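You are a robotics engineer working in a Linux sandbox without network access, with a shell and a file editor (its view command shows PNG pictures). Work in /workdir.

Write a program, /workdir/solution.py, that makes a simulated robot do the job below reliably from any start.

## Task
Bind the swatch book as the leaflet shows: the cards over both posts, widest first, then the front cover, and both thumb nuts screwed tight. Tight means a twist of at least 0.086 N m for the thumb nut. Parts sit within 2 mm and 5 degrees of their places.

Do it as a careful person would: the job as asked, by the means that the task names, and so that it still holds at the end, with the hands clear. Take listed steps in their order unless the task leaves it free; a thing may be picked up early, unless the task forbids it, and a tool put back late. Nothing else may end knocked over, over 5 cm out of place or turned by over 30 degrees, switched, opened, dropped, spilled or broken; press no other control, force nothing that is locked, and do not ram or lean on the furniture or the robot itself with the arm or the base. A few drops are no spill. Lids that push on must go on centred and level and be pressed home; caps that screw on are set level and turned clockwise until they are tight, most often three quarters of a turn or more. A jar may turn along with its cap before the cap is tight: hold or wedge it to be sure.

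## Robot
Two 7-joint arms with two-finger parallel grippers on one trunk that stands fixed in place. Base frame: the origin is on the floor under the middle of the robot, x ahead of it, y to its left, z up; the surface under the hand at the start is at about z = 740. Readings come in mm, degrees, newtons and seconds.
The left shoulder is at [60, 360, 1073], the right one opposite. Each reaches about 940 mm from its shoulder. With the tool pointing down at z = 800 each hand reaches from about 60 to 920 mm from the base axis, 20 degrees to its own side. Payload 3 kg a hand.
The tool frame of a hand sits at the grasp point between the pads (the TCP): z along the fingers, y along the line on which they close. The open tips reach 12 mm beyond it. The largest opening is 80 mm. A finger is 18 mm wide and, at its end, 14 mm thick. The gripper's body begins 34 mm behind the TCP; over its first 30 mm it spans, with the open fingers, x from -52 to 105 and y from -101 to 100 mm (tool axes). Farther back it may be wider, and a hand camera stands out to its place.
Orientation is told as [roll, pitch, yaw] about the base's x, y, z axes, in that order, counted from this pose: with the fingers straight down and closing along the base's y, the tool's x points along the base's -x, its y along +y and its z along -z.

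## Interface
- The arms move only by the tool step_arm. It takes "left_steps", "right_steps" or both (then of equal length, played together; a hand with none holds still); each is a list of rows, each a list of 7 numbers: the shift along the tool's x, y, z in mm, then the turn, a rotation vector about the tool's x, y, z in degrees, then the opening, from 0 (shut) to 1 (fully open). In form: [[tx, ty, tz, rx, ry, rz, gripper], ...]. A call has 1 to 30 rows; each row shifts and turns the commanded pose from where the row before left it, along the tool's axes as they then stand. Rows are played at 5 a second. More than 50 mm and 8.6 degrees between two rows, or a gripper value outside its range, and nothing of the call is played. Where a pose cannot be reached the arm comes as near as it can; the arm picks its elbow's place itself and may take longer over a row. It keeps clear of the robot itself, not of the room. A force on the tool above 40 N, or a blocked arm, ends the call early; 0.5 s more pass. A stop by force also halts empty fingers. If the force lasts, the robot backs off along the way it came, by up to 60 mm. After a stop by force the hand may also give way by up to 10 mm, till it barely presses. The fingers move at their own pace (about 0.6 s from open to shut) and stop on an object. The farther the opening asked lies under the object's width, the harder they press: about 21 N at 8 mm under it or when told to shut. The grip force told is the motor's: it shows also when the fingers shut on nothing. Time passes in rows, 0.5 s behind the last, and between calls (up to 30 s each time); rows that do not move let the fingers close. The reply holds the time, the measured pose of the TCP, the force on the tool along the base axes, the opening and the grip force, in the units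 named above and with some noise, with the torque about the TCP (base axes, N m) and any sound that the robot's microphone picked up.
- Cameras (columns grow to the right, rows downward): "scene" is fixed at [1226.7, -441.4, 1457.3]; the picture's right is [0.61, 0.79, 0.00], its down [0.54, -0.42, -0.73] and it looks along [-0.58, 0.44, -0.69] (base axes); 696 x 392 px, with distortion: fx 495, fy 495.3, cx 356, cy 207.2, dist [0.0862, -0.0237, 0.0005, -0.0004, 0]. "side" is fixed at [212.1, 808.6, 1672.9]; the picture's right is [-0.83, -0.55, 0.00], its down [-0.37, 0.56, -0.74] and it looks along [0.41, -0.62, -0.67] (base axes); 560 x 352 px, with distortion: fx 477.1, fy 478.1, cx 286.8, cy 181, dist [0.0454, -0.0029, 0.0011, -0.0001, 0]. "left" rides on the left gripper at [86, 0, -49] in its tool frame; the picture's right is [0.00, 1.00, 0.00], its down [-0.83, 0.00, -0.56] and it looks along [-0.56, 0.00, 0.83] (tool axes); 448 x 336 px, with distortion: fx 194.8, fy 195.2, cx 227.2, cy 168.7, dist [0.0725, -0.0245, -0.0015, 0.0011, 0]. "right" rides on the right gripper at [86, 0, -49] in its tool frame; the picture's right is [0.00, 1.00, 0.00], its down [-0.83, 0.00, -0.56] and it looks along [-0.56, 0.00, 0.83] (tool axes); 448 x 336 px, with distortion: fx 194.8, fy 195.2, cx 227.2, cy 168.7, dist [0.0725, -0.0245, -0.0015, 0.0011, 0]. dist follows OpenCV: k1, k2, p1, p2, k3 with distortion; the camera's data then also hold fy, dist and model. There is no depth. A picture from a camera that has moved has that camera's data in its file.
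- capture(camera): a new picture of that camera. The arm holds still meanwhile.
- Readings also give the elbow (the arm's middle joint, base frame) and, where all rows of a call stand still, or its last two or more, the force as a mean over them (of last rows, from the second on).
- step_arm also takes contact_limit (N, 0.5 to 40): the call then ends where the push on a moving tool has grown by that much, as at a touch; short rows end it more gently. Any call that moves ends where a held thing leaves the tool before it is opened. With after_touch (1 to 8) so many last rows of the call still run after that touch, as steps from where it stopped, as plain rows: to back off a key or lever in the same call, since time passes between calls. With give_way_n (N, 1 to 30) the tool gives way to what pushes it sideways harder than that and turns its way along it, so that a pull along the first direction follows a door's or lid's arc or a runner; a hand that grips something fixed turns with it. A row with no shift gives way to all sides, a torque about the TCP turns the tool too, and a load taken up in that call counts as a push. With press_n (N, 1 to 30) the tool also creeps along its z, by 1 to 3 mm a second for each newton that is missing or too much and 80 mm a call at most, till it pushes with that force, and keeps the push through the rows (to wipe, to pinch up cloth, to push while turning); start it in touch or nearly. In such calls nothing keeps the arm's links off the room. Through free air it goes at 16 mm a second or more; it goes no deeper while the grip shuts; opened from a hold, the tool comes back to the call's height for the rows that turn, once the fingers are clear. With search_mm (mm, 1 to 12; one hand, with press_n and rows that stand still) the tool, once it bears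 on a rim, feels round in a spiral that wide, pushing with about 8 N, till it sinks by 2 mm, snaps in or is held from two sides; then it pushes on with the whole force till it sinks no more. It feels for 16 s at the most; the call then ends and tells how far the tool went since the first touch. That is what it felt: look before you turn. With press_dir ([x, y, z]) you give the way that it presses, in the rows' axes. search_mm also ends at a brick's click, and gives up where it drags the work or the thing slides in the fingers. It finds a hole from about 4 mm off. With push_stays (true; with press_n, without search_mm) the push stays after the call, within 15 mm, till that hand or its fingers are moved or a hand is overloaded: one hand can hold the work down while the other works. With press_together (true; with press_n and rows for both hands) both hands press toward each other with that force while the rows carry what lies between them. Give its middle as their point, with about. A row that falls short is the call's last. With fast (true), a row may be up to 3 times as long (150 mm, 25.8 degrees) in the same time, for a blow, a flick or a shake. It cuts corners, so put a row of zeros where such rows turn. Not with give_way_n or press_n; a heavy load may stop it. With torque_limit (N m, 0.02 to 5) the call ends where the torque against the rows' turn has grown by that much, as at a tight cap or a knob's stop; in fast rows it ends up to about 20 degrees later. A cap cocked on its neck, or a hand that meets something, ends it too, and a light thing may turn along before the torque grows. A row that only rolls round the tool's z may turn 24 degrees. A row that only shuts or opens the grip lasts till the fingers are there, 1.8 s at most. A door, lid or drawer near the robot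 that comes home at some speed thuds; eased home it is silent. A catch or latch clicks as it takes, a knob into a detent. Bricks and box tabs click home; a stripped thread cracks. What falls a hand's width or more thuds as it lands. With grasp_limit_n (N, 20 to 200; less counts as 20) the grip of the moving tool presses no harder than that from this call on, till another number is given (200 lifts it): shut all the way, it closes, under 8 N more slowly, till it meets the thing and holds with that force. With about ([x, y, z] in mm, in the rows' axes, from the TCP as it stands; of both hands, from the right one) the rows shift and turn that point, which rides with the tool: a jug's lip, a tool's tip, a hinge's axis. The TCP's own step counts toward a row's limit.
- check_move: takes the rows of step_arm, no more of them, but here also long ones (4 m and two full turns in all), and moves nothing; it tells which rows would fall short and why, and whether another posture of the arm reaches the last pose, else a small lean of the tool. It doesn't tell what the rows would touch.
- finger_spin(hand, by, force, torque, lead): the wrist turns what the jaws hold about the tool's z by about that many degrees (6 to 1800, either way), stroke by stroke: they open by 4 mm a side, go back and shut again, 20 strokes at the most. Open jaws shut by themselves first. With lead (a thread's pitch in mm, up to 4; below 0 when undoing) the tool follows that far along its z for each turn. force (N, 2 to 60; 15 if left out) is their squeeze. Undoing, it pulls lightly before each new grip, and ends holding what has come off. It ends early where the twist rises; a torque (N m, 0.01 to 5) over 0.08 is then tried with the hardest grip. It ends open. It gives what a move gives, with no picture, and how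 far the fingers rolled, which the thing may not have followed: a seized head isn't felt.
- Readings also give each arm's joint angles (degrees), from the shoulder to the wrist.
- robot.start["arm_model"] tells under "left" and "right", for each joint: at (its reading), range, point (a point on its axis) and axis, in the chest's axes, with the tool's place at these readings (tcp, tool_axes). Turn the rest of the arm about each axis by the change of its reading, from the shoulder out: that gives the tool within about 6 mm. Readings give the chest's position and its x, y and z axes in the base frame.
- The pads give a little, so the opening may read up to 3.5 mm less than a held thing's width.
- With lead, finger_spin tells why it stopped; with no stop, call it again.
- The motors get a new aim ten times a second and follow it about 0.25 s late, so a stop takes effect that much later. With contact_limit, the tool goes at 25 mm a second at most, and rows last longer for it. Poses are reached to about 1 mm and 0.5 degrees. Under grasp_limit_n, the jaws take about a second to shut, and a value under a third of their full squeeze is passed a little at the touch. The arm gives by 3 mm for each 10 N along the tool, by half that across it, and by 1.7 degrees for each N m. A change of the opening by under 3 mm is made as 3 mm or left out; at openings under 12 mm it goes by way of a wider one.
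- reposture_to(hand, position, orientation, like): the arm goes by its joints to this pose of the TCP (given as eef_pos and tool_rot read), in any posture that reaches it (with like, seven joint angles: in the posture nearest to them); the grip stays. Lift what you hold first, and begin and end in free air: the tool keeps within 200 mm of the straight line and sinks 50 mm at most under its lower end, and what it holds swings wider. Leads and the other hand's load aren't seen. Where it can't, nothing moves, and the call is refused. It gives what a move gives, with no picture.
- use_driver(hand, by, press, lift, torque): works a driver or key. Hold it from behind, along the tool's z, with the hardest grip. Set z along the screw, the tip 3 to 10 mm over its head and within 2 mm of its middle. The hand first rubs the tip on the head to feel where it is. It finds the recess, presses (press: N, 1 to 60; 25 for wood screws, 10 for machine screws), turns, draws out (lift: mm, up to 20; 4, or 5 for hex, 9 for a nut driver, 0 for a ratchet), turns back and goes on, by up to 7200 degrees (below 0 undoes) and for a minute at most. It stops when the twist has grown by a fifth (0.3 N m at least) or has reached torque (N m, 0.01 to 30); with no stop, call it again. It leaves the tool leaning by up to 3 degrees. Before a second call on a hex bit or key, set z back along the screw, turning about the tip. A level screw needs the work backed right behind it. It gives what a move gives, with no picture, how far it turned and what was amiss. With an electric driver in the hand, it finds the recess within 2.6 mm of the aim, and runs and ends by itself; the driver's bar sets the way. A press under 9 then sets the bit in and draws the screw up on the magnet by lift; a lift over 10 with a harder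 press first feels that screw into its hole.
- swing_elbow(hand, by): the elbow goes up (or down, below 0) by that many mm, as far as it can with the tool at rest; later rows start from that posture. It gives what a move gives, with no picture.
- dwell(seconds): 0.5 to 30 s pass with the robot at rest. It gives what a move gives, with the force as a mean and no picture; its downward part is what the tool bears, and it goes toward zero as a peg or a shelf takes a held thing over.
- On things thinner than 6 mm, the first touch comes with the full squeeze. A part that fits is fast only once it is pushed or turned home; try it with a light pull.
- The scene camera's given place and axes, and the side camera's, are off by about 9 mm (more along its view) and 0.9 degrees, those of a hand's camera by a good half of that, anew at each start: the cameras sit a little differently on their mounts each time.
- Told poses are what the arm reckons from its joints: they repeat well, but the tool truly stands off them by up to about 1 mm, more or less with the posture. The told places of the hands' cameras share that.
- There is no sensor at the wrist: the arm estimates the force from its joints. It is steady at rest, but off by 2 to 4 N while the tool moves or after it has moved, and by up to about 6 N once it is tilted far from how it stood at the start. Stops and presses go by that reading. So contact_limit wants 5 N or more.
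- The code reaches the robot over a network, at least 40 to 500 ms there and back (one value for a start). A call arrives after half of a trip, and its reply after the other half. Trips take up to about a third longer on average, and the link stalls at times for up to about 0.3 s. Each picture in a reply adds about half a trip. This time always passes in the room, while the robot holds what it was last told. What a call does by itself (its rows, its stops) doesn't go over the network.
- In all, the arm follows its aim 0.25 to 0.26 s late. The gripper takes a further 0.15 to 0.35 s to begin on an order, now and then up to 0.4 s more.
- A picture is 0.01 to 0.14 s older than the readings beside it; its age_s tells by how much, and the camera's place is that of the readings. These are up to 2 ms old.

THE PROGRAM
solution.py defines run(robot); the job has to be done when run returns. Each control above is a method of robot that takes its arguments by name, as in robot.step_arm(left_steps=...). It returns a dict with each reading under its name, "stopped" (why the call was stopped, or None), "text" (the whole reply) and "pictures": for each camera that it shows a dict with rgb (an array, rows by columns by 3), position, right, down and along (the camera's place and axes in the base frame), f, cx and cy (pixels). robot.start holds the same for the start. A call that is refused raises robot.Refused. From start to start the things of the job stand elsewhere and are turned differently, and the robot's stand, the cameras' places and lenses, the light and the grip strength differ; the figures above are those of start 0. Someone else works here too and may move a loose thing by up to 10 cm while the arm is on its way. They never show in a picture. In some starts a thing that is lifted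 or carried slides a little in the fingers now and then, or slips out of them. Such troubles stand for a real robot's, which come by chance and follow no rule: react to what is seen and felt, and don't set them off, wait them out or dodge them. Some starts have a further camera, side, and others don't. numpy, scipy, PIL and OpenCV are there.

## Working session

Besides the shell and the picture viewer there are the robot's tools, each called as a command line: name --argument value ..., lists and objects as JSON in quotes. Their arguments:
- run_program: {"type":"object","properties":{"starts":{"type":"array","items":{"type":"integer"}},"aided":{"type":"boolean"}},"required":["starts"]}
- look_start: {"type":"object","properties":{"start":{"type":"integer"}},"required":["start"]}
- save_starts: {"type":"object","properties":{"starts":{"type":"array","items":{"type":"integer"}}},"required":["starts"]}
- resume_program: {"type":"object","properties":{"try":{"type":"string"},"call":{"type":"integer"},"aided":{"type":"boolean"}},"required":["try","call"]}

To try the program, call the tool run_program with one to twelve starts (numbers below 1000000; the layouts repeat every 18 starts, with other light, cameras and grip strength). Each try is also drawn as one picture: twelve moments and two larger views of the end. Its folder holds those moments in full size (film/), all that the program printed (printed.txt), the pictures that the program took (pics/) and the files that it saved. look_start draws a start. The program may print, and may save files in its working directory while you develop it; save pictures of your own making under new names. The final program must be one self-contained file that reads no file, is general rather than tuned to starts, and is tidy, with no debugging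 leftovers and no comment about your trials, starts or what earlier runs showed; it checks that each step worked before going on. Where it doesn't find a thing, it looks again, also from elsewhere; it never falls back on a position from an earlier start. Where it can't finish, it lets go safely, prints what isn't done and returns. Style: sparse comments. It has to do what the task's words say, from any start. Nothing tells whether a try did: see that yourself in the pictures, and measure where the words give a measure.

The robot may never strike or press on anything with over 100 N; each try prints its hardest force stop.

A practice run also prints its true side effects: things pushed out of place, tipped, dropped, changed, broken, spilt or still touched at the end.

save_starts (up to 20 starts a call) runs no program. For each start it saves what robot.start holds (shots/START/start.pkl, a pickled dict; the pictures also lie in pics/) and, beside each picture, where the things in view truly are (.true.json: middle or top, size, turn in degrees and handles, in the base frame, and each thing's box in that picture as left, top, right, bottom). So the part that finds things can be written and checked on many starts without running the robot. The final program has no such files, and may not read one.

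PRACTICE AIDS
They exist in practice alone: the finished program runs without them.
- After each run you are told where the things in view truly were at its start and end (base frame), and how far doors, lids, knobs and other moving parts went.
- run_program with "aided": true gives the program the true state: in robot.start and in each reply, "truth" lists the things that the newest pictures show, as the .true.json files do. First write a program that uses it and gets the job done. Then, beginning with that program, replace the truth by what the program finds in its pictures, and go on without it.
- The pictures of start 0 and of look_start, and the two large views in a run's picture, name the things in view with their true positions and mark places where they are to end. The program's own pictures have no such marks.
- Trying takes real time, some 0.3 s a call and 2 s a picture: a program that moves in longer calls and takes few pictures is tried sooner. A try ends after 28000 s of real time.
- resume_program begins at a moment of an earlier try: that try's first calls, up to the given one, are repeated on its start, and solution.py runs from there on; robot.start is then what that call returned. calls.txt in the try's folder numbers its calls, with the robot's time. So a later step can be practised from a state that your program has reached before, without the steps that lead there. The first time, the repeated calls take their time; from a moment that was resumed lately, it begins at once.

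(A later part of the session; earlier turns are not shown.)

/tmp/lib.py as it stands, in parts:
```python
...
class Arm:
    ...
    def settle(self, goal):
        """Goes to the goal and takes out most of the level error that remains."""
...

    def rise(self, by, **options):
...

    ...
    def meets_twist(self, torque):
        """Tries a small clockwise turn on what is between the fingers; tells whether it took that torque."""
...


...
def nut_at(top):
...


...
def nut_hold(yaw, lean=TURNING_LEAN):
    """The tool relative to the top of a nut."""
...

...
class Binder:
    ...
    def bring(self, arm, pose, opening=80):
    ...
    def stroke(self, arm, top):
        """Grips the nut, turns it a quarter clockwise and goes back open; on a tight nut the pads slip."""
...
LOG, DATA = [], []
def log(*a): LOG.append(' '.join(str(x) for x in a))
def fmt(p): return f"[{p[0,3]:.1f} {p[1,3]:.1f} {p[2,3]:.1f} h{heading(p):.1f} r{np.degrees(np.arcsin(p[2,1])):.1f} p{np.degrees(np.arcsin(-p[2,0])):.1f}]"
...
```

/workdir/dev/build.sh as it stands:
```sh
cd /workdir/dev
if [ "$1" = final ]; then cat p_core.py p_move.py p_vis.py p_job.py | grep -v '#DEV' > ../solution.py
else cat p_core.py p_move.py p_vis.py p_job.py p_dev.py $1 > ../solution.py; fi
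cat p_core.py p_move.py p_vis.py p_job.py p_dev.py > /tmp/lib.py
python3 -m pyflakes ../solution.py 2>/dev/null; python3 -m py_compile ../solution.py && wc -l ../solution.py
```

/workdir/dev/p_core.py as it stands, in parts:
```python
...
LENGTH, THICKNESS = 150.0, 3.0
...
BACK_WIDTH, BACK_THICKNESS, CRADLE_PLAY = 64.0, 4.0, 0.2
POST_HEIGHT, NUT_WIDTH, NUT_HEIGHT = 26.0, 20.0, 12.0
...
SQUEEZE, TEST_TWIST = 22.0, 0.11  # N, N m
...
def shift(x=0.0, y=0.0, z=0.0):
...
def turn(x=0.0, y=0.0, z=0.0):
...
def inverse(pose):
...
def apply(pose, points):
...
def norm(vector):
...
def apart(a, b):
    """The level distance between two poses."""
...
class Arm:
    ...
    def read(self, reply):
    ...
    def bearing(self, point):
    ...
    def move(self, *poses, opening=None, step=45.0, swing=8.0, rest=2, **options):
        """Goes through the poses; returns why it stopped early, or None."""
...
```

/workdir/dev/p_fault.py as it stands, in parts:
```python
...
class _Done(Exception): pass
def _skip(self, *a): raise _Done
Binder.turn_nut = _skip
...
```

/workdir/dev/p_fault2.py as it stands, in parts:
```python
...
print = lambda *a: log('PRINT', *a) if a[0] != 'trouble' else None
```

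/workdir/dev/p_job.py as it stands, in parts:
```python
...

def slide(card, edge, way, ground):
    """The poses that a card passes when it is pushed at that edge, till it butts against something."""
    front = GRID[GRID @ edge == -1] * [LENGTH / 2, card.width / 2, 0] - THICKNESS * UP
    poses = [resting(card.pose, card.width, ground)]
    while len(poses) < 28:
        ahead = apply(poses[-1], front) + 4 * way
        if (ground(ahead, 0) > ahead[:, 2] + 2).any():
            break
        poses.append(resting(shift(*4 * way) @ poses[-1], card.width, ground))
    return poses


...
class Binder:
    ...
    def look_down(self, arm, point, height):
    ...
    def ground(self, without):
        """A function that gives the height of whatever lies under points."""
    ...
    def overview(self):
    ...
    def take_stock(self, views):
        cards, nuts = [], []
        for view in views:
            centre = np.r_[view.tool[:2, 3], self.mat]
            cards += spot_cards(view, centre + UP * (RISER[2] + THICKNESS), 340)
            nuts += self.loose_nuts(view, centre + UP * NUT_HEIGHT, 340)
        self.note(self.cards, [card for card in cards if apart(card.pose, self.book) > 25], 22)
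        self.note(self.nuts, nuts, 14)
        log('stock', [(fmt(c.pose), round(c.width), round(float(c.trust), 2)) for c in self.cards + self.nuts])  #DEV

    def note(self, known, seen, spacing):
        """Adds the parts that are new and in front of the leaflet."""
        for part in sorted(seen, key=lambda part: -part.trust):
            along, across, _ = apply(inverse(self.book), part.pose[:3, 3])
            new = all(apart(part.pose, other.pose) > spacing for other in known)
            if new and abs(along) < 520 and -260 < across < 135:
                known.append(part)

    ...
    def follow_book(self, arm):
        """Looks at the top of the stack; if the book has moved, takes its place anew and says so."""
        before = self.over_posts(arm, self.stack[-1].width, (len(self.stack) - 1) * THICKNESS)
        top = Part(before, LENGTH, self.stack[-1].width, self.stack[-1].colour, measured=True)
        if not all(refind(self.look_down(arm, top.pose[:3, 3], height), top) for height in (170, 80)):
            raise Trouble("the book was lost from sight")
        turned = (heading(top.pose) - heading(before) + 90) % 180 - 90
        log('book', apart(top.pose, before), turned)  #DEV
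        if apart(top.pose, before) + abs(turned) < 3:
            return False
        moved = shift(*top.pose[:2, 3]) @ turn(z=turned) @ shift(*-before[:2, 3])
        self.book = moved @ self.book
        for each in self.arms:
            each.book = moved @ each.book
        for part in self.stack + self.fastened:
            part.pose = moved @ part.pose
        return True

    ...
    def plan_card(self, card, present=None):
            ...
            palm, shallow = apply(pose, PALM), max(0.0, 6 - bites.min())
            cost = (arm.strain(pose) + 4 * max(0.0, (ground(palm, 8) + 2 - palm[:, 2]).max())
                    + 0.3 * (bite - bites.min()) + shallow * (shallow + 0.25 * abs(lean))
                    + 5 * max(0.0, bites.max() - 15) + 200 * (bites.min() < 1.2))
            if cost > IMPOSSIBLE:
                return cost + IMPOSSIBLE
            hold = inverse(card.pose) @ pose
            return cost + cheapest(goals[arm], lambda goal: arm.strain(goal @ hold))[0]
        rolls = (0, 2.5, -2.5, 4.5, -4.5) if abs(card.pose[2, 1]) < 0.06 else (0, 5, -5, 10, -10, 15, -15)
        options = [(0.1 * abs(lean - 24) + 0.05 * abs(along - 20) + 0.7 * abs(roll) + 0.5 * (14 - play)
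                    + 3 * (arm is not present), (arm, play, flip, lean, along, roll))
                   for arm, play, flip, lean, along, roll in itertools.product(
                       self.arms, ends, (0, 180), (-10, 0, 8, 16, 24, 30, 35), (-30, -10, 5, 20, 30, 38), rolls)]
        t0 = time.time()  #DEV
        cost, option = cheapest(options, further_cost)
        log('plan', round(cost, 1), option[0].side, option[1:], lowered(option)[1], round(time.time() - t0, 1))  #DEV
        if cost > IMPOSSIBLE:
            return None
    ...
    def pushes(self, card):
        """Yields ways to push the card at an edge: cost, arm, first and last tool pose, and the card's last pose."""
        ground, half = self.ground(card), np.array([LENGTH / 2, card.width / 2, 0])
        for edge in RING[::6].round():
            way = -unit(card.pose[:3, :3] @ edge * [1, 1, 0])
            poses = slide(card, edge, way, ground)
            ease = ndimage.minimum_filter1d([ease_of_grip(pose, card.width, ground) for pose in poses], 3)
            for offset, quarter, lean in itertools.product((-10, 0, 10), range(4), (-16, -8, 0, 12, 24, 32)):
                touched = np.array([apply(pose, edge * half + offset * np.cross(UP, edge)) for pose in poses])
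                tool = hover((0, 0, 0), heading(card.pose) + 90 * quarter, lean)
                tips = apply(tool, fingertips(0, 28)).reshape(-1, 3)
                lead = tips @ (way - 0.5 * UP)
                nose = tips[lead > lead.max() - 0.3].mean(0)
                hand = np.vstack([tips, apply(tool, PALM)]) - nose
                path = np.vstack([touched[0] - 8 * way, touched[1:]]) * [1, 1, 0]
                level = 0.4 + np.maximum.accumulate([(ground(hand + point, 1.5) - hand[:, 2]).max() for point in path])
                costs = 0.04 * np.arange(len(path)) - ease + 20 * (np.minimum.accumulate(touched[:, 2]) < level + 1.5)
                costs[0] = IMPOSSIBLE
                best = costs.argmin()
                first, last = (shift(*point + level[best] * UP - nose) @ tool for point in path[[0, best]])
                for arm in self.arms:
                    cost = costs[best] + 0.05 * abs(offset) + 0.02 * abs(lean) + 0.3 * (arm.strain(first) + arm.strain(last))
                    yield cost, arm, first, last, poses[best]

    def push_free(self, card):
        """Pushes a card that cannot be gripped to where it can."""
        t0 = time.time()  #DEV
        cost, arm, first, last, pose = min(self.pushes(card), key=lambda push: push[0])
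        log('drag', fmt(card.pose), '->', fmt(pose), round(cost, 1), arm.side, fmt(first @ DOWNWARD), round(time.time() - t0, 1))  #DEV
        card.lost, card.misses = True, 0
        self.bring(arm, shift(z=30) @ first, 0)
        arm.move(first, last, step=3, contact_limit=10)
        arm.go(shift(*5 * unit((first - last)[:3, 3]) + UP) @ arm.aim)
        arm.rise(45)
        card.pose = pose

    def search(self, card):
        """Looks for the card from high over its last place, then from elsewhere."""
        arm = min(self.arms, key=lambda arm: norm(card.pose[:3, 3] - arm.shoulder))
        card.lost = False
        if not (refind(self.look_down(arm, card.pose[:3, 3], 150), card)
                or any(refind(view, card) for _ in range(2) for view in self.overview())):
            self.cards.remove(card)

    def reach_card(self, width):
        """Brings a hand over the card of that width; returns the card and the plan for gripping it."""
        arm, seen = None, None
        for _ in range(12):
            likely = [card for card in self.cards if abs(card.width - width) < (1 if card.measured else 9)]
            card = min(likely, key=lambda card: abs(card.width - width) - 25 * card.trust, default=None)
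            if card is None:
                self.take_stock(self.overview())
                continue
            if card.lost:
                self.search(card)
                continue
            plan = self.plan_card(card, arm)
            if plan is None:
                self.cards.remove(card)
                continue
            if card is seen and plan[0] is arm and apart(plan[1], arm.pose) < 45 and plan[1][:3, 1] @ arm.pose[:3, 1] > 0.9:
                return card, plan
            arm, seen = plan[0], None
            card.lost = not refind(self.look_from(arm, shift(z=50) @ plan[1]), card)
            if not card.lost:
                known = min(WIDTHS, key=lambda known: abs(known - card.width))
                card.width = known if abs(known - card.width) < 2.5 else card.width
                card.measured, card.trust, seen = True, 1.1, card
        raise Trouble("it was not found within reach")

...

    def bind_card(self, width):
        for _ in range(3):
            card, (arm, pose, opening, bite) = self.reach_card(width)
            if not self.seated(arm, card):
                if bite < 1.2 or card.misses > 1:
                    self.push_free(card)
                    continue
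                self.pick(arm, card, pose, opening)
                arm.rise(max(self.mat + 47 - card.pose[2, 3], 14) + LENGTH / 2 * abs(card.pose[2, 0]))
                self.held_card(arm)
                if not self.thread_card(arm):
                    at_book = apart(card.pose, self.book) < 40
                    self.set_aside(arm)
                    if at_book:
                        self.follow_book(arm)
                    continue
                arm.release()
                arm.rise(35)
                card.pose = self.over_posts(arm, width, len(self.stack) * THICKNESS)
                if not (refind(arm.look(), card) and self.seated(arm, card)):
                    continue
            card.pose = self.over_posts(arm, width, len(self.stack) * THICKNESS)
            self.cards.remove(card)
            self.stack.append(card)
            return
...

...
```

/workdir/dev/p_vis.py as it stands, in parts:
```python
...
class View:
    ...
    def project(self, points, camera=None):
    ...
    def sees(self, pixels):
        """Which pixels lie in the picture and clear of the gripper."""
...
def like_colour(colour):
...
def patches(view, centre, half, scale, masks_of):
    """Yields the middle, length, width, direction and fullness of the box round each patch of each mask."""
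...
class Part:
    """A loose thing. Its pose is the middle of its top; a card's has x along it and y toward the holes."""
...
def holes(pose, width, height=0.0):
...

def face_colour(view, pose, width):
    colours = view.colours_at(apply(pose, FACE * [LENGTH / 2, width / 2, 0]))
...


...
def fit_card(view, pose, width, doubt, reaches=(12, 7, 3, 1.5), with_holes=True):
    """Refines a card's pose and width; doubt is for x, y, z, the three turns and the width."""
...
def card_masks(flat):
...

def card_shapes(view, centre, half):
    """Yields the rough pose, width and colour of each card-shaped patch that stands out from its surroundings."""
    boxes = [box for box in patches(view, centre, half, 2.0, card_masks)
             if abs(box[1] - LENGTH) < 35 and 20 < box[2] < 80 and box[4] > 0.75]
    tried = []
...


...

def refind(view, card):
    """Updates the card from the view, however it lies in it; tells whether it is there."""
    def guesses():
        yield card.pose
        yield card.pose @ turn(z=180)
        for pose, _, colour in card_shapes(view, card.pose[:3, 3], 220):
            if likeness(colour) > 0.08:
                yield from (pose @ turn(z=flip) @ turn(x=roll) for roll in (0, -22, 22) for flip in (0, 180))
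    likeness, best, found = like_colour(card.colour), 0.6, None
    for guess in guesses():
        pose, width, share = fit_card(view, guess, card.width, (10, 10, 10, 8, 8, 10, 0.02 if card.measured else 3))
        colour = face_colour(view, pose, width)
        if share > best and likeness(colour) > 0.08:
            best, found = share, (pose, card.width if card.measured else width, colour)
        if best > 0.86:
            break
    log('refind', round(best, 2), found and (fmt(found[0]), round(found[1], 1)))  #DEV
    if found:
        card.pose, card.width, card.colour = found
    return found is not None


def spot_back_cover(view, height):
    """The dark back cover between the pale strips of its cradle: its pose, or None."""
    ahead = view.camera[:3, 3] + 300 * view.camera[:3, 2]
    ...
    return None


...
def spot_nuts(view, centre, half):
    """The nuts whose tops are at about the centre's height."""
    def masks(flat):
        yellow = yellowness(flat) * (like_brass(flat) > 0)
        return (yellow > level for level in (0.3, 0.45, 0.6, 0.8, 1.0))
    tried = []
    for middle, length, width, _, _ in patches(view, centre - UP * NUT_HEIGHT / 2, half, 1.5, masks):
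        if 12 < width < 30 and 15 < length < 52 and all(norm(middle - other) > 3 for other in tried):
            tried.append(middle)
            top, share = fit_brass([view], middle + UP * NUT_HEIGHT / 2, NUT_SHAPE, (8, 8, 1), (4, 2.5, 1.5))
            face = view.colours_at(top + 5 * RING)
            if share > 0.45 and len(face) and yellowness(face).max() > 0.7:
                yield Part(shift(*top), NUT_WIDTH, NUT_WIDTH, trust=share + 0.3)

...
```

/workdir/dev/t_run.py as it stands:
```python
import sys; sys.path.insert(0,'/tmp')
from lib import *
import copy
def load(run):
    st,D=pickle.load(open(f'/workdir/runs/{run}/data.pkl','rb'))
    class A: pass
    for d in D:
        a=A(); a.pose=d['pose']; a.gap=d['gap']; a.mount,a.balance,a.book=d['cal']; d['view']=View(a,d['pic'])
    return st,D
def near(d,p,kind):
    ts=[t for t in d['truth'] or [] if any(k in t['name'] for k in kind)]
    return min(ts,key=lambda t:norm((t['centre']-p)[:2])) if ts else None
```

View /tmp/m.png

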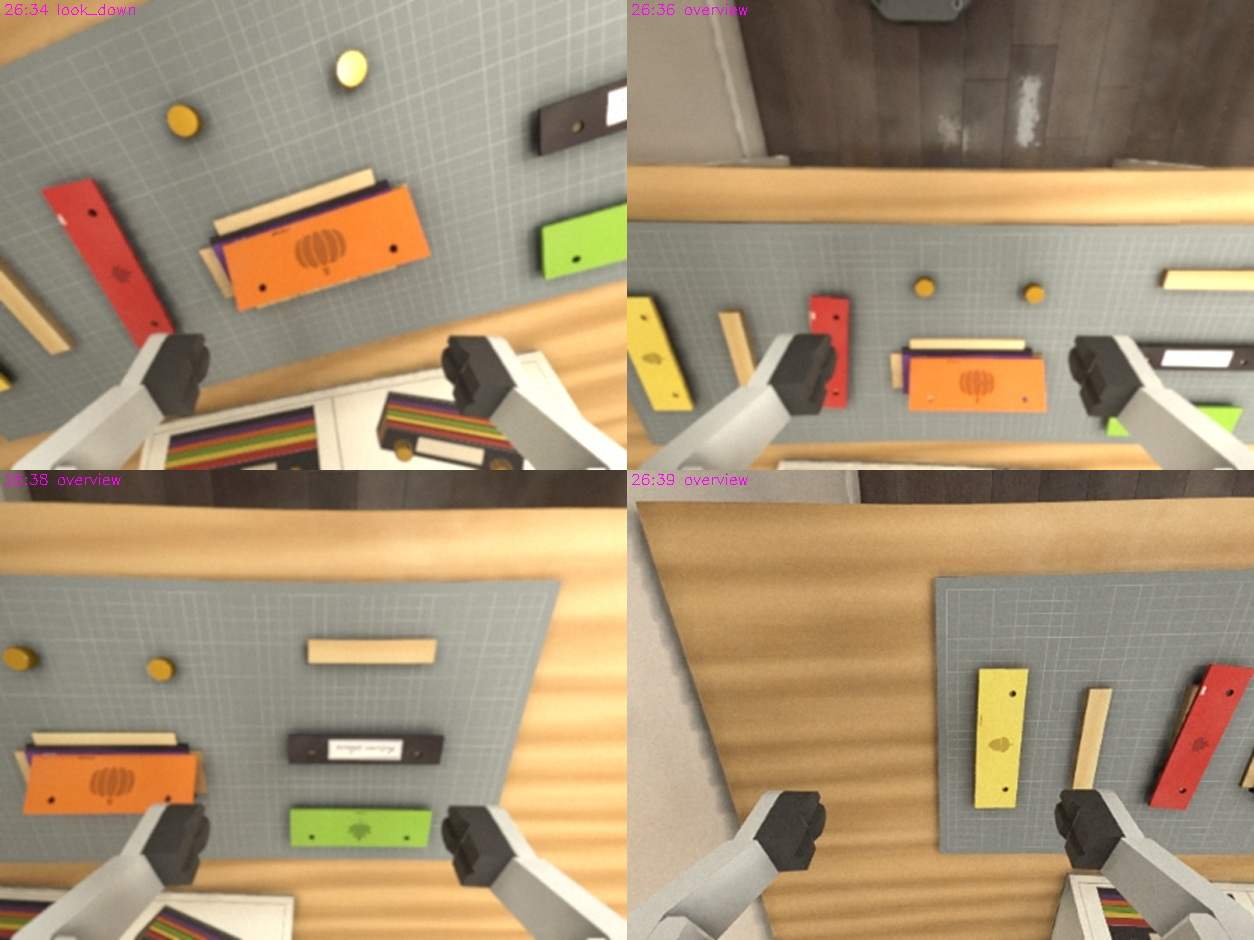

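```bash
cd /workdir; python3 - <<'EOF'
p='/workdir/dev/p_vis.py'; s=open(p).read()
def rep(a,b,cnt=1):
    global s
    assert s.count(a)==cnt,(a,s.count(a))
    s=s.replace(a,b)
a=s.index('def refind('); b=s.index('def spot_back_cover')
s=s[:a]+'''def refind(view, card):
    """Updates the card from the view, however it lies in it; tells whether it is there."""
    def guesses():
        yield card.pose
        yield card.pose @ turn(z=180)
        for pose, _, colour in sorted(card_shapes(view, card.pose[:3, 3], 420), key=lambda shape: -likeness(shape[2])):
            if likeness(colour) > 0.08:
                yield from (pose @ turn(z=flip) @ turn(x=roll) for roll in (0, -25, 25) for flip in (0, 180))
    likeness, best, found = like_colour(card.colour), -np.inf, None
    for guess in guesses():
        pose, width, share = fit_card(view, guess, card.width, (10, 10, 10, 8, 8, 10, 0.02 if card.measured else 3))
        colour = face_colour(view, pose, width)
        score = share + 0.3 * likeness(colour) - 0.001 * apart(pose, card.pose)
        if share > 0.6 and likeness(colour) > 0.08 and score > best:
            best, found = score, (pose, card.width if card.measured else width, colour)
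            if share > 0.86 and score > 0.95:
                break
    log('refind', round(best, 2), found and (fmt(found[0]), round(float(found[1]), 1), round(float(likeness(found[2])), 2)))  #DEV
    if found:
        card.pose, card.width, card.colour = found
    return found is not None


'''+s[b:]
open(p,'w').write(s)

p='/workdir/dev/p_job.py'; s=open(p).read()
rep('''        card.lost = False
        if not (refind(self.look_down(arm, card.pose[:3, 3], 150), card)
                or any(refind(view, card) for _ in range(2) for view in self.overview())):
            self.cards.remove(card)
''','''        card.lost = not (refind(self.look_down(arm, card.pose[:3, 3], 150), card)
                         or any(refind(view, card) for _ in range(2) for view in self.overview()))
        if card.lost:
            self.doubt(card)

    def doubt(self, card):
        """A card that was seen from near by is sought again from the middle of the mat; others are forgotten."""
        if card.measured and card.trust > 0.8:
            card.pose, card.lost, card.trust = self.book, True, card.trust - 0.2
        else:
            self.cards.remove(card)
''')
rep('''            if plan is None:
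                self.cards.remove(card)
                continue
            if card is seen''','''            if plan is None:
                self.doubt(card)
                continue
            if card is seen''')
rep('''        arm.move(first, last, step=3, contact_limit=10)
''','''        arm.move(first, step=3, contact_limit=8)
        for lift in (0, 0.6, 1.2):
            if not arm.move(shift(z=lift) @ arm.aim, shift(z=lift) @ last, step=3, contact_limit=10):
                break
''')
rep("level = 0.4 + np.maximum","level = 0.9 + np.maximum")
rep("< level + 1.5)","< level + 1.2)")
rep("if bite < 1.2 or card.misses > 1:","if bite < 1.2 + 4 * abs(card.pose[2, 1]) or card.misses > 1:")
rep('''        rolls = (0, 2.5, -2.5, 4.5, -4.5) if abs(card.pose[2, 1]) < 0.06 else (0, 5, -5, 10, -10, 15, -15)
''','''        slope = np.degrees(np.arcsin(card.pose[2, 1]))
        rolls = (0, 2.5, -2.5, 4.5, -4.5) if abs(slope) < 3.5 else (0, 5, -5, -slope, -0.7 * slope, -0.4 * slope)
''')
rep('''    def bind_card(self, width):
        for _ in range(3):''','''    def bind_card(self, width):
        for _ in range(4):''')
rep("[card for card in cards if apart(card.pose, self.book) > 25]","[card for card in cards if apart(card.pose, self.book) > 25]")
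open(p,'w').write(s)
EOF
sh dev/build.sh p_fault2.py
```

```text
1289 ../solution.py
```

run_program --starts '[26,29,38]' --aided true

```text
start 26: the program ran to its end; ended at 1142 s after 554 calls; force stops 0; side effects: none; picture: runs/019_start26/film.png
truly, at the start (base frame, mm): purple swatch card middle [760.0, -155.0, 755.0], turned 0.0 degrees; orange swatch card middle [665.0, 345.0, 755.0], turned -90.0 degrees; green swatch card middle [855.0, 345.0, 755.0], turned -90.0 degrees; yellow swatch card middle [760.0, -245.0, 755.0], turned 0.0 degrees; red swatch card middle [760.0, -65.0, 755.0], turned 0.0 degrees; front cover middle [760.0, 345.0, 755.0], turned -90.0 degrees; thumb nut middle [682.0, 162.0, 752.0], turned 132.0 degrees; thumb nut middle [675.0, 48.0, 752.0], turned -90.0 degrees; swatch project board middle [760.0, 95.0, 747.0], turned -90.0 degrees; back cover middle [790.0, 95.0, 761.0], turned -90.0 degrees
truly, at the end (base frame, mm): purple swatch card middle [793.0, 94.0, 751.0], turned -90.0 degrees; orange swatch card middle [796.0, 94.0, 754.0], turned -90.0 degrees; green swatch card middle [798.0, 94.0, 757.0], turned -90.0 degrees; yellow swatch card middle [786.0, 27.0, 760.0], turned -87.0 degrees; red swatch card middle [760.0, -65.0, 755.0], turned 0.0 degrees; front cover middle [760.0, 345.0, 755.0], turned -90.0 degrees; thumb nut middle [682.0, 162.0, 752.0], turned 132.0 degrees; thumb nut middle [675.0, 48.0, 752.0], turned -90.0 degrees

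start 29: the program ran to its end; ended at 1170 s after 539 calls; force stops 0; side effects: none; picture: runs/019_start29/film.png
truly, at the start (base frame, mm): purple swatch card middle [760.0, -255.0, 755.0], turned 0.0 degrees; orange swatch card middle [665.0, 245.0, 755.0], turned -90.0 degrees; green swatch card middle [855.0, 245.0, 755.0], turned -90.0 degrees; yellow swatch card middle [760.0, -345.0, 755.0], turned 0.0 degrees; red swatch card middle [760.0, -165.0, 755.0], turned 0.0 degrees; front cover middle [760.0, 245.0, 755.0], turned -90.0 degrees; thumb nut middle [675.0, 42.0, 752.0], turned -90.0 degrees; thumb nut middle [677.0, -34.0, 752.0], turned -105.0 degrees; swatch project board middle [760.0, -5.0, 747.0], turned -90.0 degrees; back cover middle [790.0, -5.0, 761.0], turned -90.0 degrees
truly, at the end (base frame, mm): purple swatch card middle [793.0, -4.0, 751.0], turned -90.0 degrees; orange swatch card middle [795.0, -4.0, 754.0], turned -90.0 degrees; green swatch card middle [797.0, -5.0, 757.0], turned -90.0 degrees; yellow swatch card middle [800.0, -6.0, 760.0], turned -90.0 degrees; red swatch card middle [803.0, -5.0, 763.0], turned -90.0 degrees; front cover middle [806.0, -5.0, 766.0], turned -90.0 degrees; thumb nut middle [675.0, 42.0, 752.0], turned -90.0 degrees; thumb nut middle [677.0, -33.0, 752.0], turned -105.0 degrees

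start 38: the program ran to its end; ended at 1244 s after 639 calls; force stops 0; side effects: none; picture: runs/019_start38/film.png
truly, at the start (base frame, mm): purple swatch card middle [710.0, -355.0, 755.0], turned 0.0 degrees; orange swatch card middle [615.0, 145.0, 755.0], turned -90.0 degrees; green swatch card middle [805.0, 145.0, 755.0], turned -90.0 degrees; yellow swatch card middle [710.0, -445.0, 755.0], turned 0.0 degrees; red swatch card middle [710.0, -265.0, 755.0], turned 0.0 degrees; front cover middle [710.0, 145.0, 755.0], turned -90.0 degrees; thumb nut middle [625.0, -58.0, 752.0], turned -90.0 degrees; thumb nut middle [612.0, -128.0, 752.0], turned 70.0 degrees; swatch project board middle [710.0, -105.0, 747.0], turned -90.0 degrees; back cover middle [740.0, -105.0, 761.0], turned -90.0 degrees
truly, at the end (base frame, mm): purple swatch card middle [746.0, -138.0, 751.0], turned -91.0 degrees; orange swatch card middle [749.0, -138.0, 754.0], turned -91.0 degrees; green swatch card middle [751.0, -138.0, 757.0], turned -91.0 degrees; yellow swatch card middle [754.0, -138.0, 760.0], turned -91.0 degrees; red swatch card middle [756.0, -138.0, 763.0], turned -91.0 degrees; front cover middle [700.0, -266.0, 747.0], turned -1.0 degrees; thumb nut middle [628.0, -87.0, 752.0], turned -91.0 degrees; thumb nut middle [615.0, -157.0, 752.0], turned 69.0 degrees; swatch project board middle [713.0, -138.0, 747.0], turned -91.0 degrees; back cover middle [743.0, -139.0, 761.0], turned -91.0 degrees
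```

```bash
cd /workdir; for r in runs/019_*; do echo $r; grep -E '^(TROUBLE|drag|DRAGGED|PRINT|book)' $r/log.txt | cut -c1-100 | head -44; done
```

```text
runs/019_start26
TROUBLE INJECTED 58 [([760.0, -179.0, 753.0], 0.0, 11)]
drag [759.5 -179.2 754.3 h-0.3 r11.7 p0.5] -> [859.5 -179.7 753.2 h-0.3 r-0.0 p4.9] -4.5 right [662.
DRAGGED [([859.0, -186.0, 752.0], 0.0, 5)]
TROUBLE INJECTED 58 [([793.0, 95.0, 751.0], -90.0, 0)]
TROUBLE the left arm was stopped: stopped in row 5 (left hand): the held thing left the tool; the co
TROUBLE INJECTED 53 [([623.0, 347.0, 747.0], -90.0, 0)]
drag [622.7 346.9 749.1 h-90.2 r1.0 p-0.3] -> [622.9 394.9 749.0 h-90.2 r-0.0 p0.0] -2.4 left [615.6
DRAGGED [([624.0, 393.0, 747.0], -90.0, 0)]
TROUBLE INJECTED 48 [([840.0, 345.0, 754.0], -90.0, 16)]
drag [839.6 344.6 755.6 h-90.3 r17.0 p0.2] -> [855.6 344.5 757.2 h-90.3 r0.0 p-0.0] -5.8 left [794.5
DRAGGED [([855.0, 345.0, 755.0], -90.0, 0)]
TROUBLE INJECTED 48 [([793.0, 81.0, 769.0], -90.0, 28)]
drag [791.6 80.7 770.3 h-90.4 r29.1 p-0.2] -> [791.3 32.7 770.1 h-90.4 r27.6 p0.0] -2.8 left [792.2 
DRAGGED [([791.0, 35.0, 768.0], -91.0, 27)]
TROUBLE INJECTED 43 [([760.0, -236.0, 755.0], 4.0, 0)]
TROUBLE INJECTED 43 [([793.0, 85.0, 770.0], -90.0, 26)]
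drag [792.8 84.3 771.4 h-90.4 r26.4 p-0.2] -> [792.4 28.3 770.4 h-90.4 r20.9 p10.5] -2.9 left [793.4
DRAGGED [([786.0, 27.0, 760.0], -87.0, 0)]
TROUBLE it was not found within reach
TROUBLE it was not found within reach
TROUBLE it was not found within reach
TROUBLE it was not found within reach
PRINT Not done: the 43 mm card, the 38 mm card, the front cover, the first thumb nut, the second thu
runs/019_start29
TROUBLE INJECTED 58 [([759.0, -228.0, 752.0], 0.0, 10)]
drag [759.0 -227.9 753.9 h-0.2 r-9.5 p0.2] -> [859.0 -228.3 753.4 h-0.2 r-0.0 p5.1] -4.5 right [667.
DRAGGED [([859.0, -220.0, 752.0], 1.0, 8)]
TROUBLE INJECTED 58 [([790.0, 2.0, 766.0], -90.0, 31)]
drag [789.4 2.3 766.9 h-90.0 r30.4 p0.3] -> [777.4 2.3 753.0 h-90.0 r0.0 p-0.0] -2.0 left [825.5 2.2
DRAGGED [([775.0, 2.0, 751.0], -90.0, 0)]
TROUBLE INJECTED 53 [([651.0, 244.0, 754.0], -90.0, 15)]
drag [651.0 243.7 756.1 h-89.7 r15.0 p-0.2] -> [663.0 243.8 757.7 h-89.7 r0.0 p-0.0] -5.7 left [610.
DRAGGED [([663.0, 245.0, 755.0], -90.0, 0)]
TROUBLE INJECTED 53 [([790.0, 0.0, 767.0], -90.0, 29)]
drag [789.0 -0.0 768.5 h-90.0 r28.7 p0.2] -> [789.1 64.0 767.9 h-90.0 r26.0 p-5.5] -2.4 right [794.9
DRAGGED [([787.0, 65.0, 766.0], -88.0, 25)]
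TROUBLE INJECTED 48 [([841.0, 245.0, 754.0], -90.0, 17)]
drag [841.5 244.8 755.7 h-89.6 r17.2 p0.0] -> [853.5 244.9 757.3 h-89.6 r0.0 p0.0] -5.9 left [796.5 
DRAGGED [([853.0, 245.0, 755.0], -90.0, 0)]
TROUBLE INJECTED 48 [([797.0, -2.0, 770.0], -90.0, 32)]
drag [796.0 -1.4 771.3 h-90.0 r32.4 p0.3] -> [796.0 58.6 770.7 h-90.0 r25.8 p-8.5] -1.9 right [794.3
DRAGGED [([779.0, 59.0, 757.0], -87.0, 0)]
TROUBLE INJECTED 43 [([760.0, -384.0, 747.0], 0.0, 0)]
drag [760.1 -384.2 749.5 h-0.2 r0.7 p0.1] -> [808.1 -384.4 749.0 h-0.2 r-0.0 p0.0] -2.4 right [668.5
DRAGGED [([808.0, -385.0, 747.0], 0.0, 0)]
TROUBLE INJECTED 43 [([795.0, -1.0, 770.0], -90.0, 27)]
drag [793.5 -0.6 771.7 h-90.0 r27.0 p0.3] -> [781.5 -0.6 762.0 h-90.0 r0.0 p-0.0] -2.2 right [823.7 
DRAGGED [([780.0, 0.0, 760.0], -90.0, 0)]
TROUBLE INJECTED 38 [([756.0, -141.0, 752.0], 2.0, 13)]
drag [756.5 -140.8 754.0 h2.5 r-12.6 p0.6] -> [757.7 -164.8 756.8 h2.5 r0.0 p-0.0] -5.8 right [755.0
DRAGGED [([757.0, -161.0, 755.0], 0.0, 0)]
TROUBLE INJECTED 38 [([800.0, -2.0, 772.0], -90.0, 28)]
drag [799.1 -2.5 773.6 h-90.1 r29.3 p-0.5] -> [799.0 -70.5 772.9 h-90.1 r18.0 p13.8] -2.1 left [813.
DRAGGED [([797.0, -72.0, 770.0], -88.0, 20)]
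TROUBLE INJECTED 32 [([726.0, 246.0, 747.0], -90.0, 0)]
drag [726.6 244.7 747.7 h-90.2 r-0.2 p-0.4] -> [726.8 292.7 749.0 h-90.2 r0.0 p-0.0] -2.5 left [726.
DRAGGED [([727.0, 293.0, 747.0], -90.0, 0)]
TROUBLE INJECTED 32 [([806.0, -5.0, 766.0], -90.0, 0)]
PRINT The swatch book is bound.
runs/019_start38
TROUBLE INJECTED 58 [([710.0, -371.0, 754.0], 0.0, 13)]
drag [710.0 -370.8 754.7 h0.0 r13.7 p-0.3] -> [710.0 -358.8 757.0 h0.0 r0.0 p0.0] -5.6 right [710.1 
DRAGGED [([710.0, -358.0, 755.0], 0.0, 0)]
TROUBLE INJECTED 58 [([741.0, -117.0, 766.0], -90.0, 31)]
drag [739.9 -117.1 767.0 h-90.0 r31.3 p0.3] -> [723.9 -117.1 753.0 h-90.0 r0.0 p-0.0] -2.8 right [78
DRAGGED [([723.0, -117.0, 751.0], -90.0, 0)]
TROUBLE INJECTED 53 [([630.0, 144.0, 754.0], -90.0, 15)]
drag [630.0 144.5 755.4 h-90.1 r-14.6 p0.2] -> [618.0 144.5 756.9 h-90.1 r0.0 p0.0] -5.9 left [677.7
DRAGGED [([619.0, 144.0, 755.0], -90.0, 0)]
TROUBLE INJECTED 53 [([746.0, -99.0, 769.0], -90.0, 33)]
drag [744.8 -98.5 769.5 h-90.0 r33.5 p0.4] -> [728.8 -98.4 756.0 h-90.0 r0.0 p-0.0] -2.8 right [783.
DRAGGED [([729.0, -99.0, 754.0], -90.0, 0)]
TROUBLE the right arm was stopped: stopped in row 5 (right hand): the held thing left the tool; the 
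TROUBLE INJECTED 48 [([819.0, 145.0, 754.0], -90.0, 17)]
drag [818.6 143.7 755.7 h-90.8 r-16.4 p-0.1] -> [810.6 143.8 757.2 h-90.8 r0.0 p-0.0] -5.6 left [854
DRAGGED [([812.0, 145.0, 755.0], -90.0, 0)]
TROUBLE INJECTED 43 [([710.0, -457.0, 755.0], 1.0, 20)]
drag [710.3 -457.0 755.8 h0.4 r20.0 p-0.5] -> [710.2 -449.0 756.9 h0.4 r0.0 p-0.0] -5.9 right [710.6
DRAGGED [([710.0, -450.0, 755.0], 0.0, 0)]
TROUBLE INJECTED 43 [([751.0, -95.0, 772.0], -90.0, 34)]
drag [749.8 -95.0 772.8 h-90.0 r34.1 p0.5] -> [749.8 13.0 765.1 h-90.0 r-0.0 p-12.4] -3.5 right [743
DRAGGED [([729.0, -5.0, 760.0], -84.0, 1)]
TROUBLE INJECTED 38 [([710.0, -250.0, 754.0], 0.0, 20)]
drag [709.6 -249.9 754.7 h-0.3 r-19.3 p0.2] -> [709.5 -265.9 757.0 h-0.3 r-0.0 p-0.0] -5.8 right [70
DRAGGED [([710.0, -263.0, 755.0], 0.0, 0)]
TROUBLE INJECTED 32 [([696.0, 145.0, 754.0], -90.0, 24)]
drag [695.2 144.9 754.7 h-90.1 r24.0 p0.2] -> [695.1 60.9 754.7 h-90.1 r-0.0 p4.4] -4.6 left [688.4 
DRAGGED [([683.0, 60.0, 747.0], -90.0, 0)]
TROUBLE INJECTED 32 [([753.0, -104.0, 774.0], -90.0, 27)]
drag [752.4 -103.4 774.5 h-89.8 r27.2 p0.3] -> [752.6 -191.4 772.2 h-89.8 r-0.0 p11.7] -3.5 right [7
DRAGGED [([756.0, -140.0, 773.0], -87.0, 5)]
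book 33.06778381504112 -0.9873262693525504
TROUBLE the grasp failed
TROUBLE the grasp failed
drag [712.0 -266.5 748.3 h-0.6 r1.7 p-0.5] -> [708.0 -266.4 757.0 h-0.6 r0.0 p-0.0] -6.0 right [803.
DRAGGED [([708.0, -266.0, 747.0], 0.0, 0)]
drag [707.9 -266.8 748.3 h-0.6 r2.2 p-0.5] -> [703.9 -266.7 757.0 h-0.6 r0.0 p-0.0] -6.0 right [799.
DRAGGED [([704.0, -266.0, 747.0], 0.0, 0)]
TROUBLE the grasp failed
drag [704.1 -266.3 748.4 h-0.6 r-1.3 p-0.3] -> [700.1 -266.3 757.0 h-0.6 r0.0 p-0.0] -6.0 right [795
DRAGGED [([700.0, -266.0, 747.0], -1.0, 0)]
TROUBLE something is in the way of the fingers
PRINT Not done: the front cover, the first thumb nut, the second thumb nut (something is in the way 
```

```bash
cd /workdir; grep -v '^   \.' runs/019_start26/log.txt | sed -n '/DRAGGED \[(\[786/,$p' | head -24 | cut -c1-120; N=$(grep -v '^   \.' runs/019_start26/log.txt | sed -n '/DRAGGED \[(\[786/,$p' | grep -m1 '^#' | awk '{print $2}'); python3 dev/show.py 2 1.3 019_start26:$N,$((N+1)),$((N+2)),$((N+3))
```

```text
DRAGGED [([786.0, 27.0, 760.0], -87.0, 0)]
# 62 look_down
refind 1.02 ('[975.3 -37.4 775.7 h-96.7 r-28.3 p-1.4]', 43.0, 0.82)
plan 2876.7 right (14, 0, 35, 38, np.float64(19.785371761481752)) [16.22  1.66] 0.5
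# 63 look_down
refind 0.98 ('[1011.4 -50.5 751.9 h-97.0 r-28.9 p-1.8]', 43.0, 1.0)
plan 3314.4 right (14, 0, 35, 38, np.float64(28.94055722649777)) [18.72 -2.09] 0.5
plan 3.4 left (14, 180, 24, 20, 0) [9.5 9.5] 0.0
# 64 reach_card
refind 1.19 ('[759.9 -65.2 757.0 h-0.2 r-0.0 p0.1]', 38.1, 1.0)
# 65 look_down
refind 0.99 ('[1008.7 -51.1 753.1 h-97.9 r-29.1 p-2.4]', 43.0, 1.0)
plan 3268.2 right (14, 0, 35, 38, np.float64(29.097135846379622)) [18.76 -2.15] 0.5
# 66 overview
# 67 overview
stock [('[759.9 -65.2 757.0 h-0.2 r-0.0 p0.1]', 38, 1.1), ('[759.1 339.7 760.2 h-89.1 r-0.1 p1.8]', 32, 0.94), ('[682.5 
# 68 overview
# 69 overview
stock [('[759.9 -65.2 757.0 h-0.2 r-0.0 p0.1]', 38, 1.1), ('[759.1 339.7 760.2 h-89.1 r-0.1 p1.8]', 32, 0.94), ('[682.5 
# 70 overview
# 71 overview
stock [('[759.9 -65.2 757.0 h-0.2 r-0.0 p0.1]', 38, 1.1), ('[759.1 339.7 760.2 h-89.1 r-0.1 p1.8]', 32, 0.94), ('[800.3 
# 72 overview
# 73 overview
```

View /tmp/m.png

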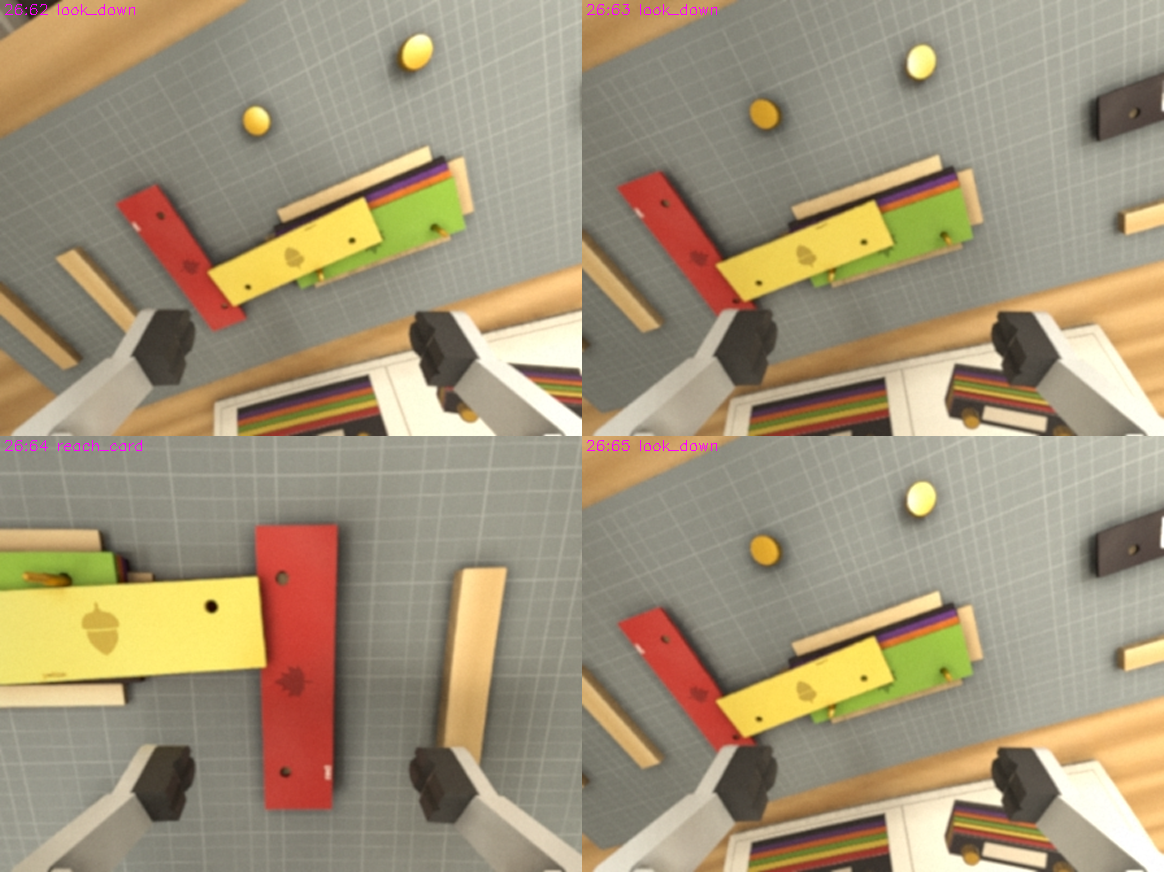

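```bash
cd /workdir; python3 - <<'EOF'
p='/workdir/dev/p_vis.py'; s=open(p).read()
def rep(a,b,cnt=1):
    global s
    assert s.count(a)==cnt,(a,s.count(a))
    s=s.replace(a,b)
rep('''        if share > 0.6 and likeness(colour) > 0.08 and score > best:
''','''        plausible = near_mat(view.arm.book, pose) and view.sees(view.project(holes(pose, width))).any()
        if plausible and share > 0.6 and likeness(colour) > 0.08 and score > best:
''')
rep('''            if likeness(colour) > 0.08:
                yield from''','''            if likeness(colour) > 0.08 and near_mat(view.arm.book, pose):
                yield from''')
rep('''def face_colour(''','''def near_mat(book, pose):
    """Whether the pose is on or beside the mat, and in front of the leaflet."""
    along, across, _ = apply(inverse(book), pose[:3, 3])
    return abs(along) < 520 and -260 < across < 135


def face_colour(''')
open(p,'w').write(s)

p='/workdir/dev/p_job.py'; s=open(p).read()
rep('''        """Adds the parts that are new and in front of the leaflet."""
        for part in sorted(seen, key=lambda part: -part.trust):
            along, across, _ = apply(inverse(self.book), part.pose[:3, 3])
            new = all(apart(part.pose, other.pose) > spacing for other in known)
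            if new and abs(along) < 520 and -260 < across < 135:
''','''        for part in sorted(seen, key=lambda part: -part.trust):
            if near_mat(self.book, part.pose) and all(apart(part.pose, other.pose) > spacing for other in known):
''')
rep('''def slide(card, edge, way, ground):
    """The poses that a card passes when it is pushed at that edge, till it butts against something."""''','''def slide(card, edge, way, ground, posts):
    """The poses that a card passes when pushed at that edge, till it butts on something or a post may catch it."""''')
rep('''        if (ground(ahead, 0) > ahead[:, 2] + 2).any():
''','''        caught = edge[0] and min(norm((hole - post)[:2]) for hole in holes(poses[-1], card.width) for post in posts) < 10
        if caught or (ground(ahead, 0) > ahead[:, 2] + 2).any():
''')
rep("slide(card, edge, way, ground)\n","slide(card, edge, way, ground, holes(self.book, BACK_WIDTH))\n")
rep("costs = 0.04 * np.arange","costs = 0.14 * np.arange")
rep('''        for part in self.stack + self.fastened:
            part.pose = moved @ part.pose
''','''        for part in self.cards + self.nuts + self.stack + self.fastened:
            part.pose = moved @ part.pose
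        self.risers = [moved @ riser for riser in self.risers]
''')
rep('"""Looks at the top of the stack; if the book has moved, takes its place anew and says so."""','"""Looks at the top of the stack; if it has moved with the mat, takes all places anew and says so."""')
open(p,'w').write(s)
EOF
sh dev/build.sh p_fault2.py; cat > dev/t_refind.py <<'EOF'
from t_run import *
for run,i,j,w,p in [('019_start26',62,None,43,(792.4,28.3,770.4)),('018_start26',34,None,53,(790,100,758))]:
    st,D=load(run)
    k=max(k for k in range(i) if D[k]['tag']=='reach_card'); t=[t for t in D[k]['truth'] if abs(t['size'][1]-w)<1 and t['size'][0]==150][0]
    col=face_colour(D[k]['view'],shift(*t['centre'])@turn(z=t['yaw']),w)
    for q in (p,(700,-100,758)):
        c=Part(shift(*q)@turn(z=-90)@turn(y=10)@turn(x=21),LENGTH,w,col,measured=True); t0=time.time(); refind(D[i]['view'],c); print(LOG[-1],col,round(time.time()-t0,1))
EOF
cd dev; python3 t_refind.py; cd ..; grep -h '^refind' runs/019_*/log.txt | sed 's/.*, //; s/)//' | sort -n | head -20 | tr '\n' ' '
```

```text
1295 ../solution.py
refind -inf None [228.1  195.08  85.7 ] 0.6
refind -inf None [228.1  195.08  85.7 ] 0.5
refind 1.09 ('[788.6 104.7 769.6 h-89.4 r27.8 p1.2]', 53.0, 1.0) [237.42 131.07  56.41] 0.5
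refind 0.87 ('[788.6 104.7 769.6 h-89.4 r27.8 p1.2]', 53.0, 1.0) [237.42 131.07  56.41] 0.5
refind -inf None refind -inf None refind -inf None refind -inf None refind -inf None refind -inf None refind -inf None 0.13 0.19 0.37 0.39 0.42 0.71 0.77 0.8 0.82 0.83 0.86 0.88 0.89 
```

```bash
cd /workdir; python3 - <<'EOF'
p='/workdir/dev/p_vis.py'; s=open(p).read()
def rep(a,b,cnt=1):
    global s
    assert s.count(a)==cnt,(a,s.count(a))
    s=s.replace(a,b)
rep("def card_shapes(view, centre, half):","def card_shapes(view, centre, half, masks_of=card_masks):")
rep("patches(view, centre, half, 2.0, card_masks)","patches(view, centre, half, 2.0, masks_of)")
rep('''    def guesses():
        yield card.pose
        yield card.pose @ turn(z=180)
        for pose, _, colour in sorted(card_shapes(view, card.pose[:3, 3], 420), key=lambda shape: -likeness(shape[2])):
''','''    def masks(flat):
        like = likeness(flat)
        yield from (like > level for level in (0.1, 0.3, 0.6, 0.85))
        yield from card_masks(flat)

    def guesses():
        yield card.pose
        yield card.pose @ turn(z=180)
        shapes = card_shapes(view, card.pose[:3, 3], 420, masks)
        for pose, _, colour in sorted(shapes, key=lambda shape: -likeness(shape[2])):
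''')
open(p,'w').write(s)
EOF
sh dev/build.sh p_fault2.py; cd dev; python3 t_refind.py; cd ..; for r in runs/019_*; do grep -v '^   \.' $r/log.txt | grep -B1 -E '^refind (-inf|.*, 0\.[0-4][0-9]*\))' | grep -v '^--' | paste - - | sed "s|^|${r:9} |" | cut -c1-130; done
```

```text
1301 ../solution.py
refind 1.29 ('[786.2 26.4 763.1 h-86.9 r-0.0 p-0.1]', 43.0, 1.0) [228.1  195.08  85.7 ] 0.3
refind 1.15 ('[786.3 26.4 762.9 h-86.9 r0.1 p-0.2]', 43.0, 1.0) [228.1  195.08  85.7 ] 0.3
refind 1.09 ('[788.6 104.7 769.6 h-89.4 r27.8 p1.2]', 53.0, 1.0) [237.42 131.07  56.41] 0.5
refind 0.87 ('[788.6 104.7 769.6 h-89.4 r27.8 p1.2]', 53.0, 1.0) [237.42 131.07  56.41] 0.6
start26 # 80 reach_card	refind -inf None
start26 # 81 look_down	refind 0.66 ('[960.8 -36.7 758.9 h-94.9 r-29.4 p-0.5]', 37.3, 0.13)
start38 # 63 look_down	refind 0.5 ('[957.6 -86.0 755.5 h-123.4 r-32.4 p-0.3]', 43.0, 0.19)
start38 # 64 look_down	refind 0.64 ('[968.0 -56.0 757.8 h71.8 r34.3 p-7.2]', 43.0, 0.37)
start38 # 66 look_down	refind 0.72 ('[974.5 -52.2 751.0 h67.1 r35.1 p-2.8]', 43.0, 0.42)
start38 # 73 bind_card	refind 1.11 ('[750.3 -105.1 761.6 h-90.3 r-0.4 p-0.1]', 43.0, 0.39)
start38 # 94 look_down	refind -inf None
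start38 # 96 overview	refind -inf None
start38 refind -inf None	# 119 reach_card
start38 refind -inf None	# 124 reach_card
start38 refind -inf None	# 127 reach_card
start38 refind -inf None	
```

```bash
cd /workdir; python3 - <<'EOF'
p='/workdir/dev/p_fault.py'; s=open(p).read()
s=s.replace("def _skip(self, *a): raise _Done","""def _skip(self, arm, top, lowest):
    start = shift(*top) @ nut_hold(arm.bearing(top) + 45)
    self.bring(arm, shift(z=25) @ start, NUT_WIDTH + 12); arm.settle(start); self.stroke(arm, top)
    log('PROBE loose', arm.meets_twist(TEST_TWIST), arm.reply['stopped']); arm.rise(25)
    self.fastened.append(nut_at(top)); raise _Done
print = lambda *a: log('PRINT', *a) if a[0] != 'trouble' else None""")
open(p,'w').write(s)
EOF
sh dev/build.sh p_fault.py
```

```text
1302 ../solution.py
```

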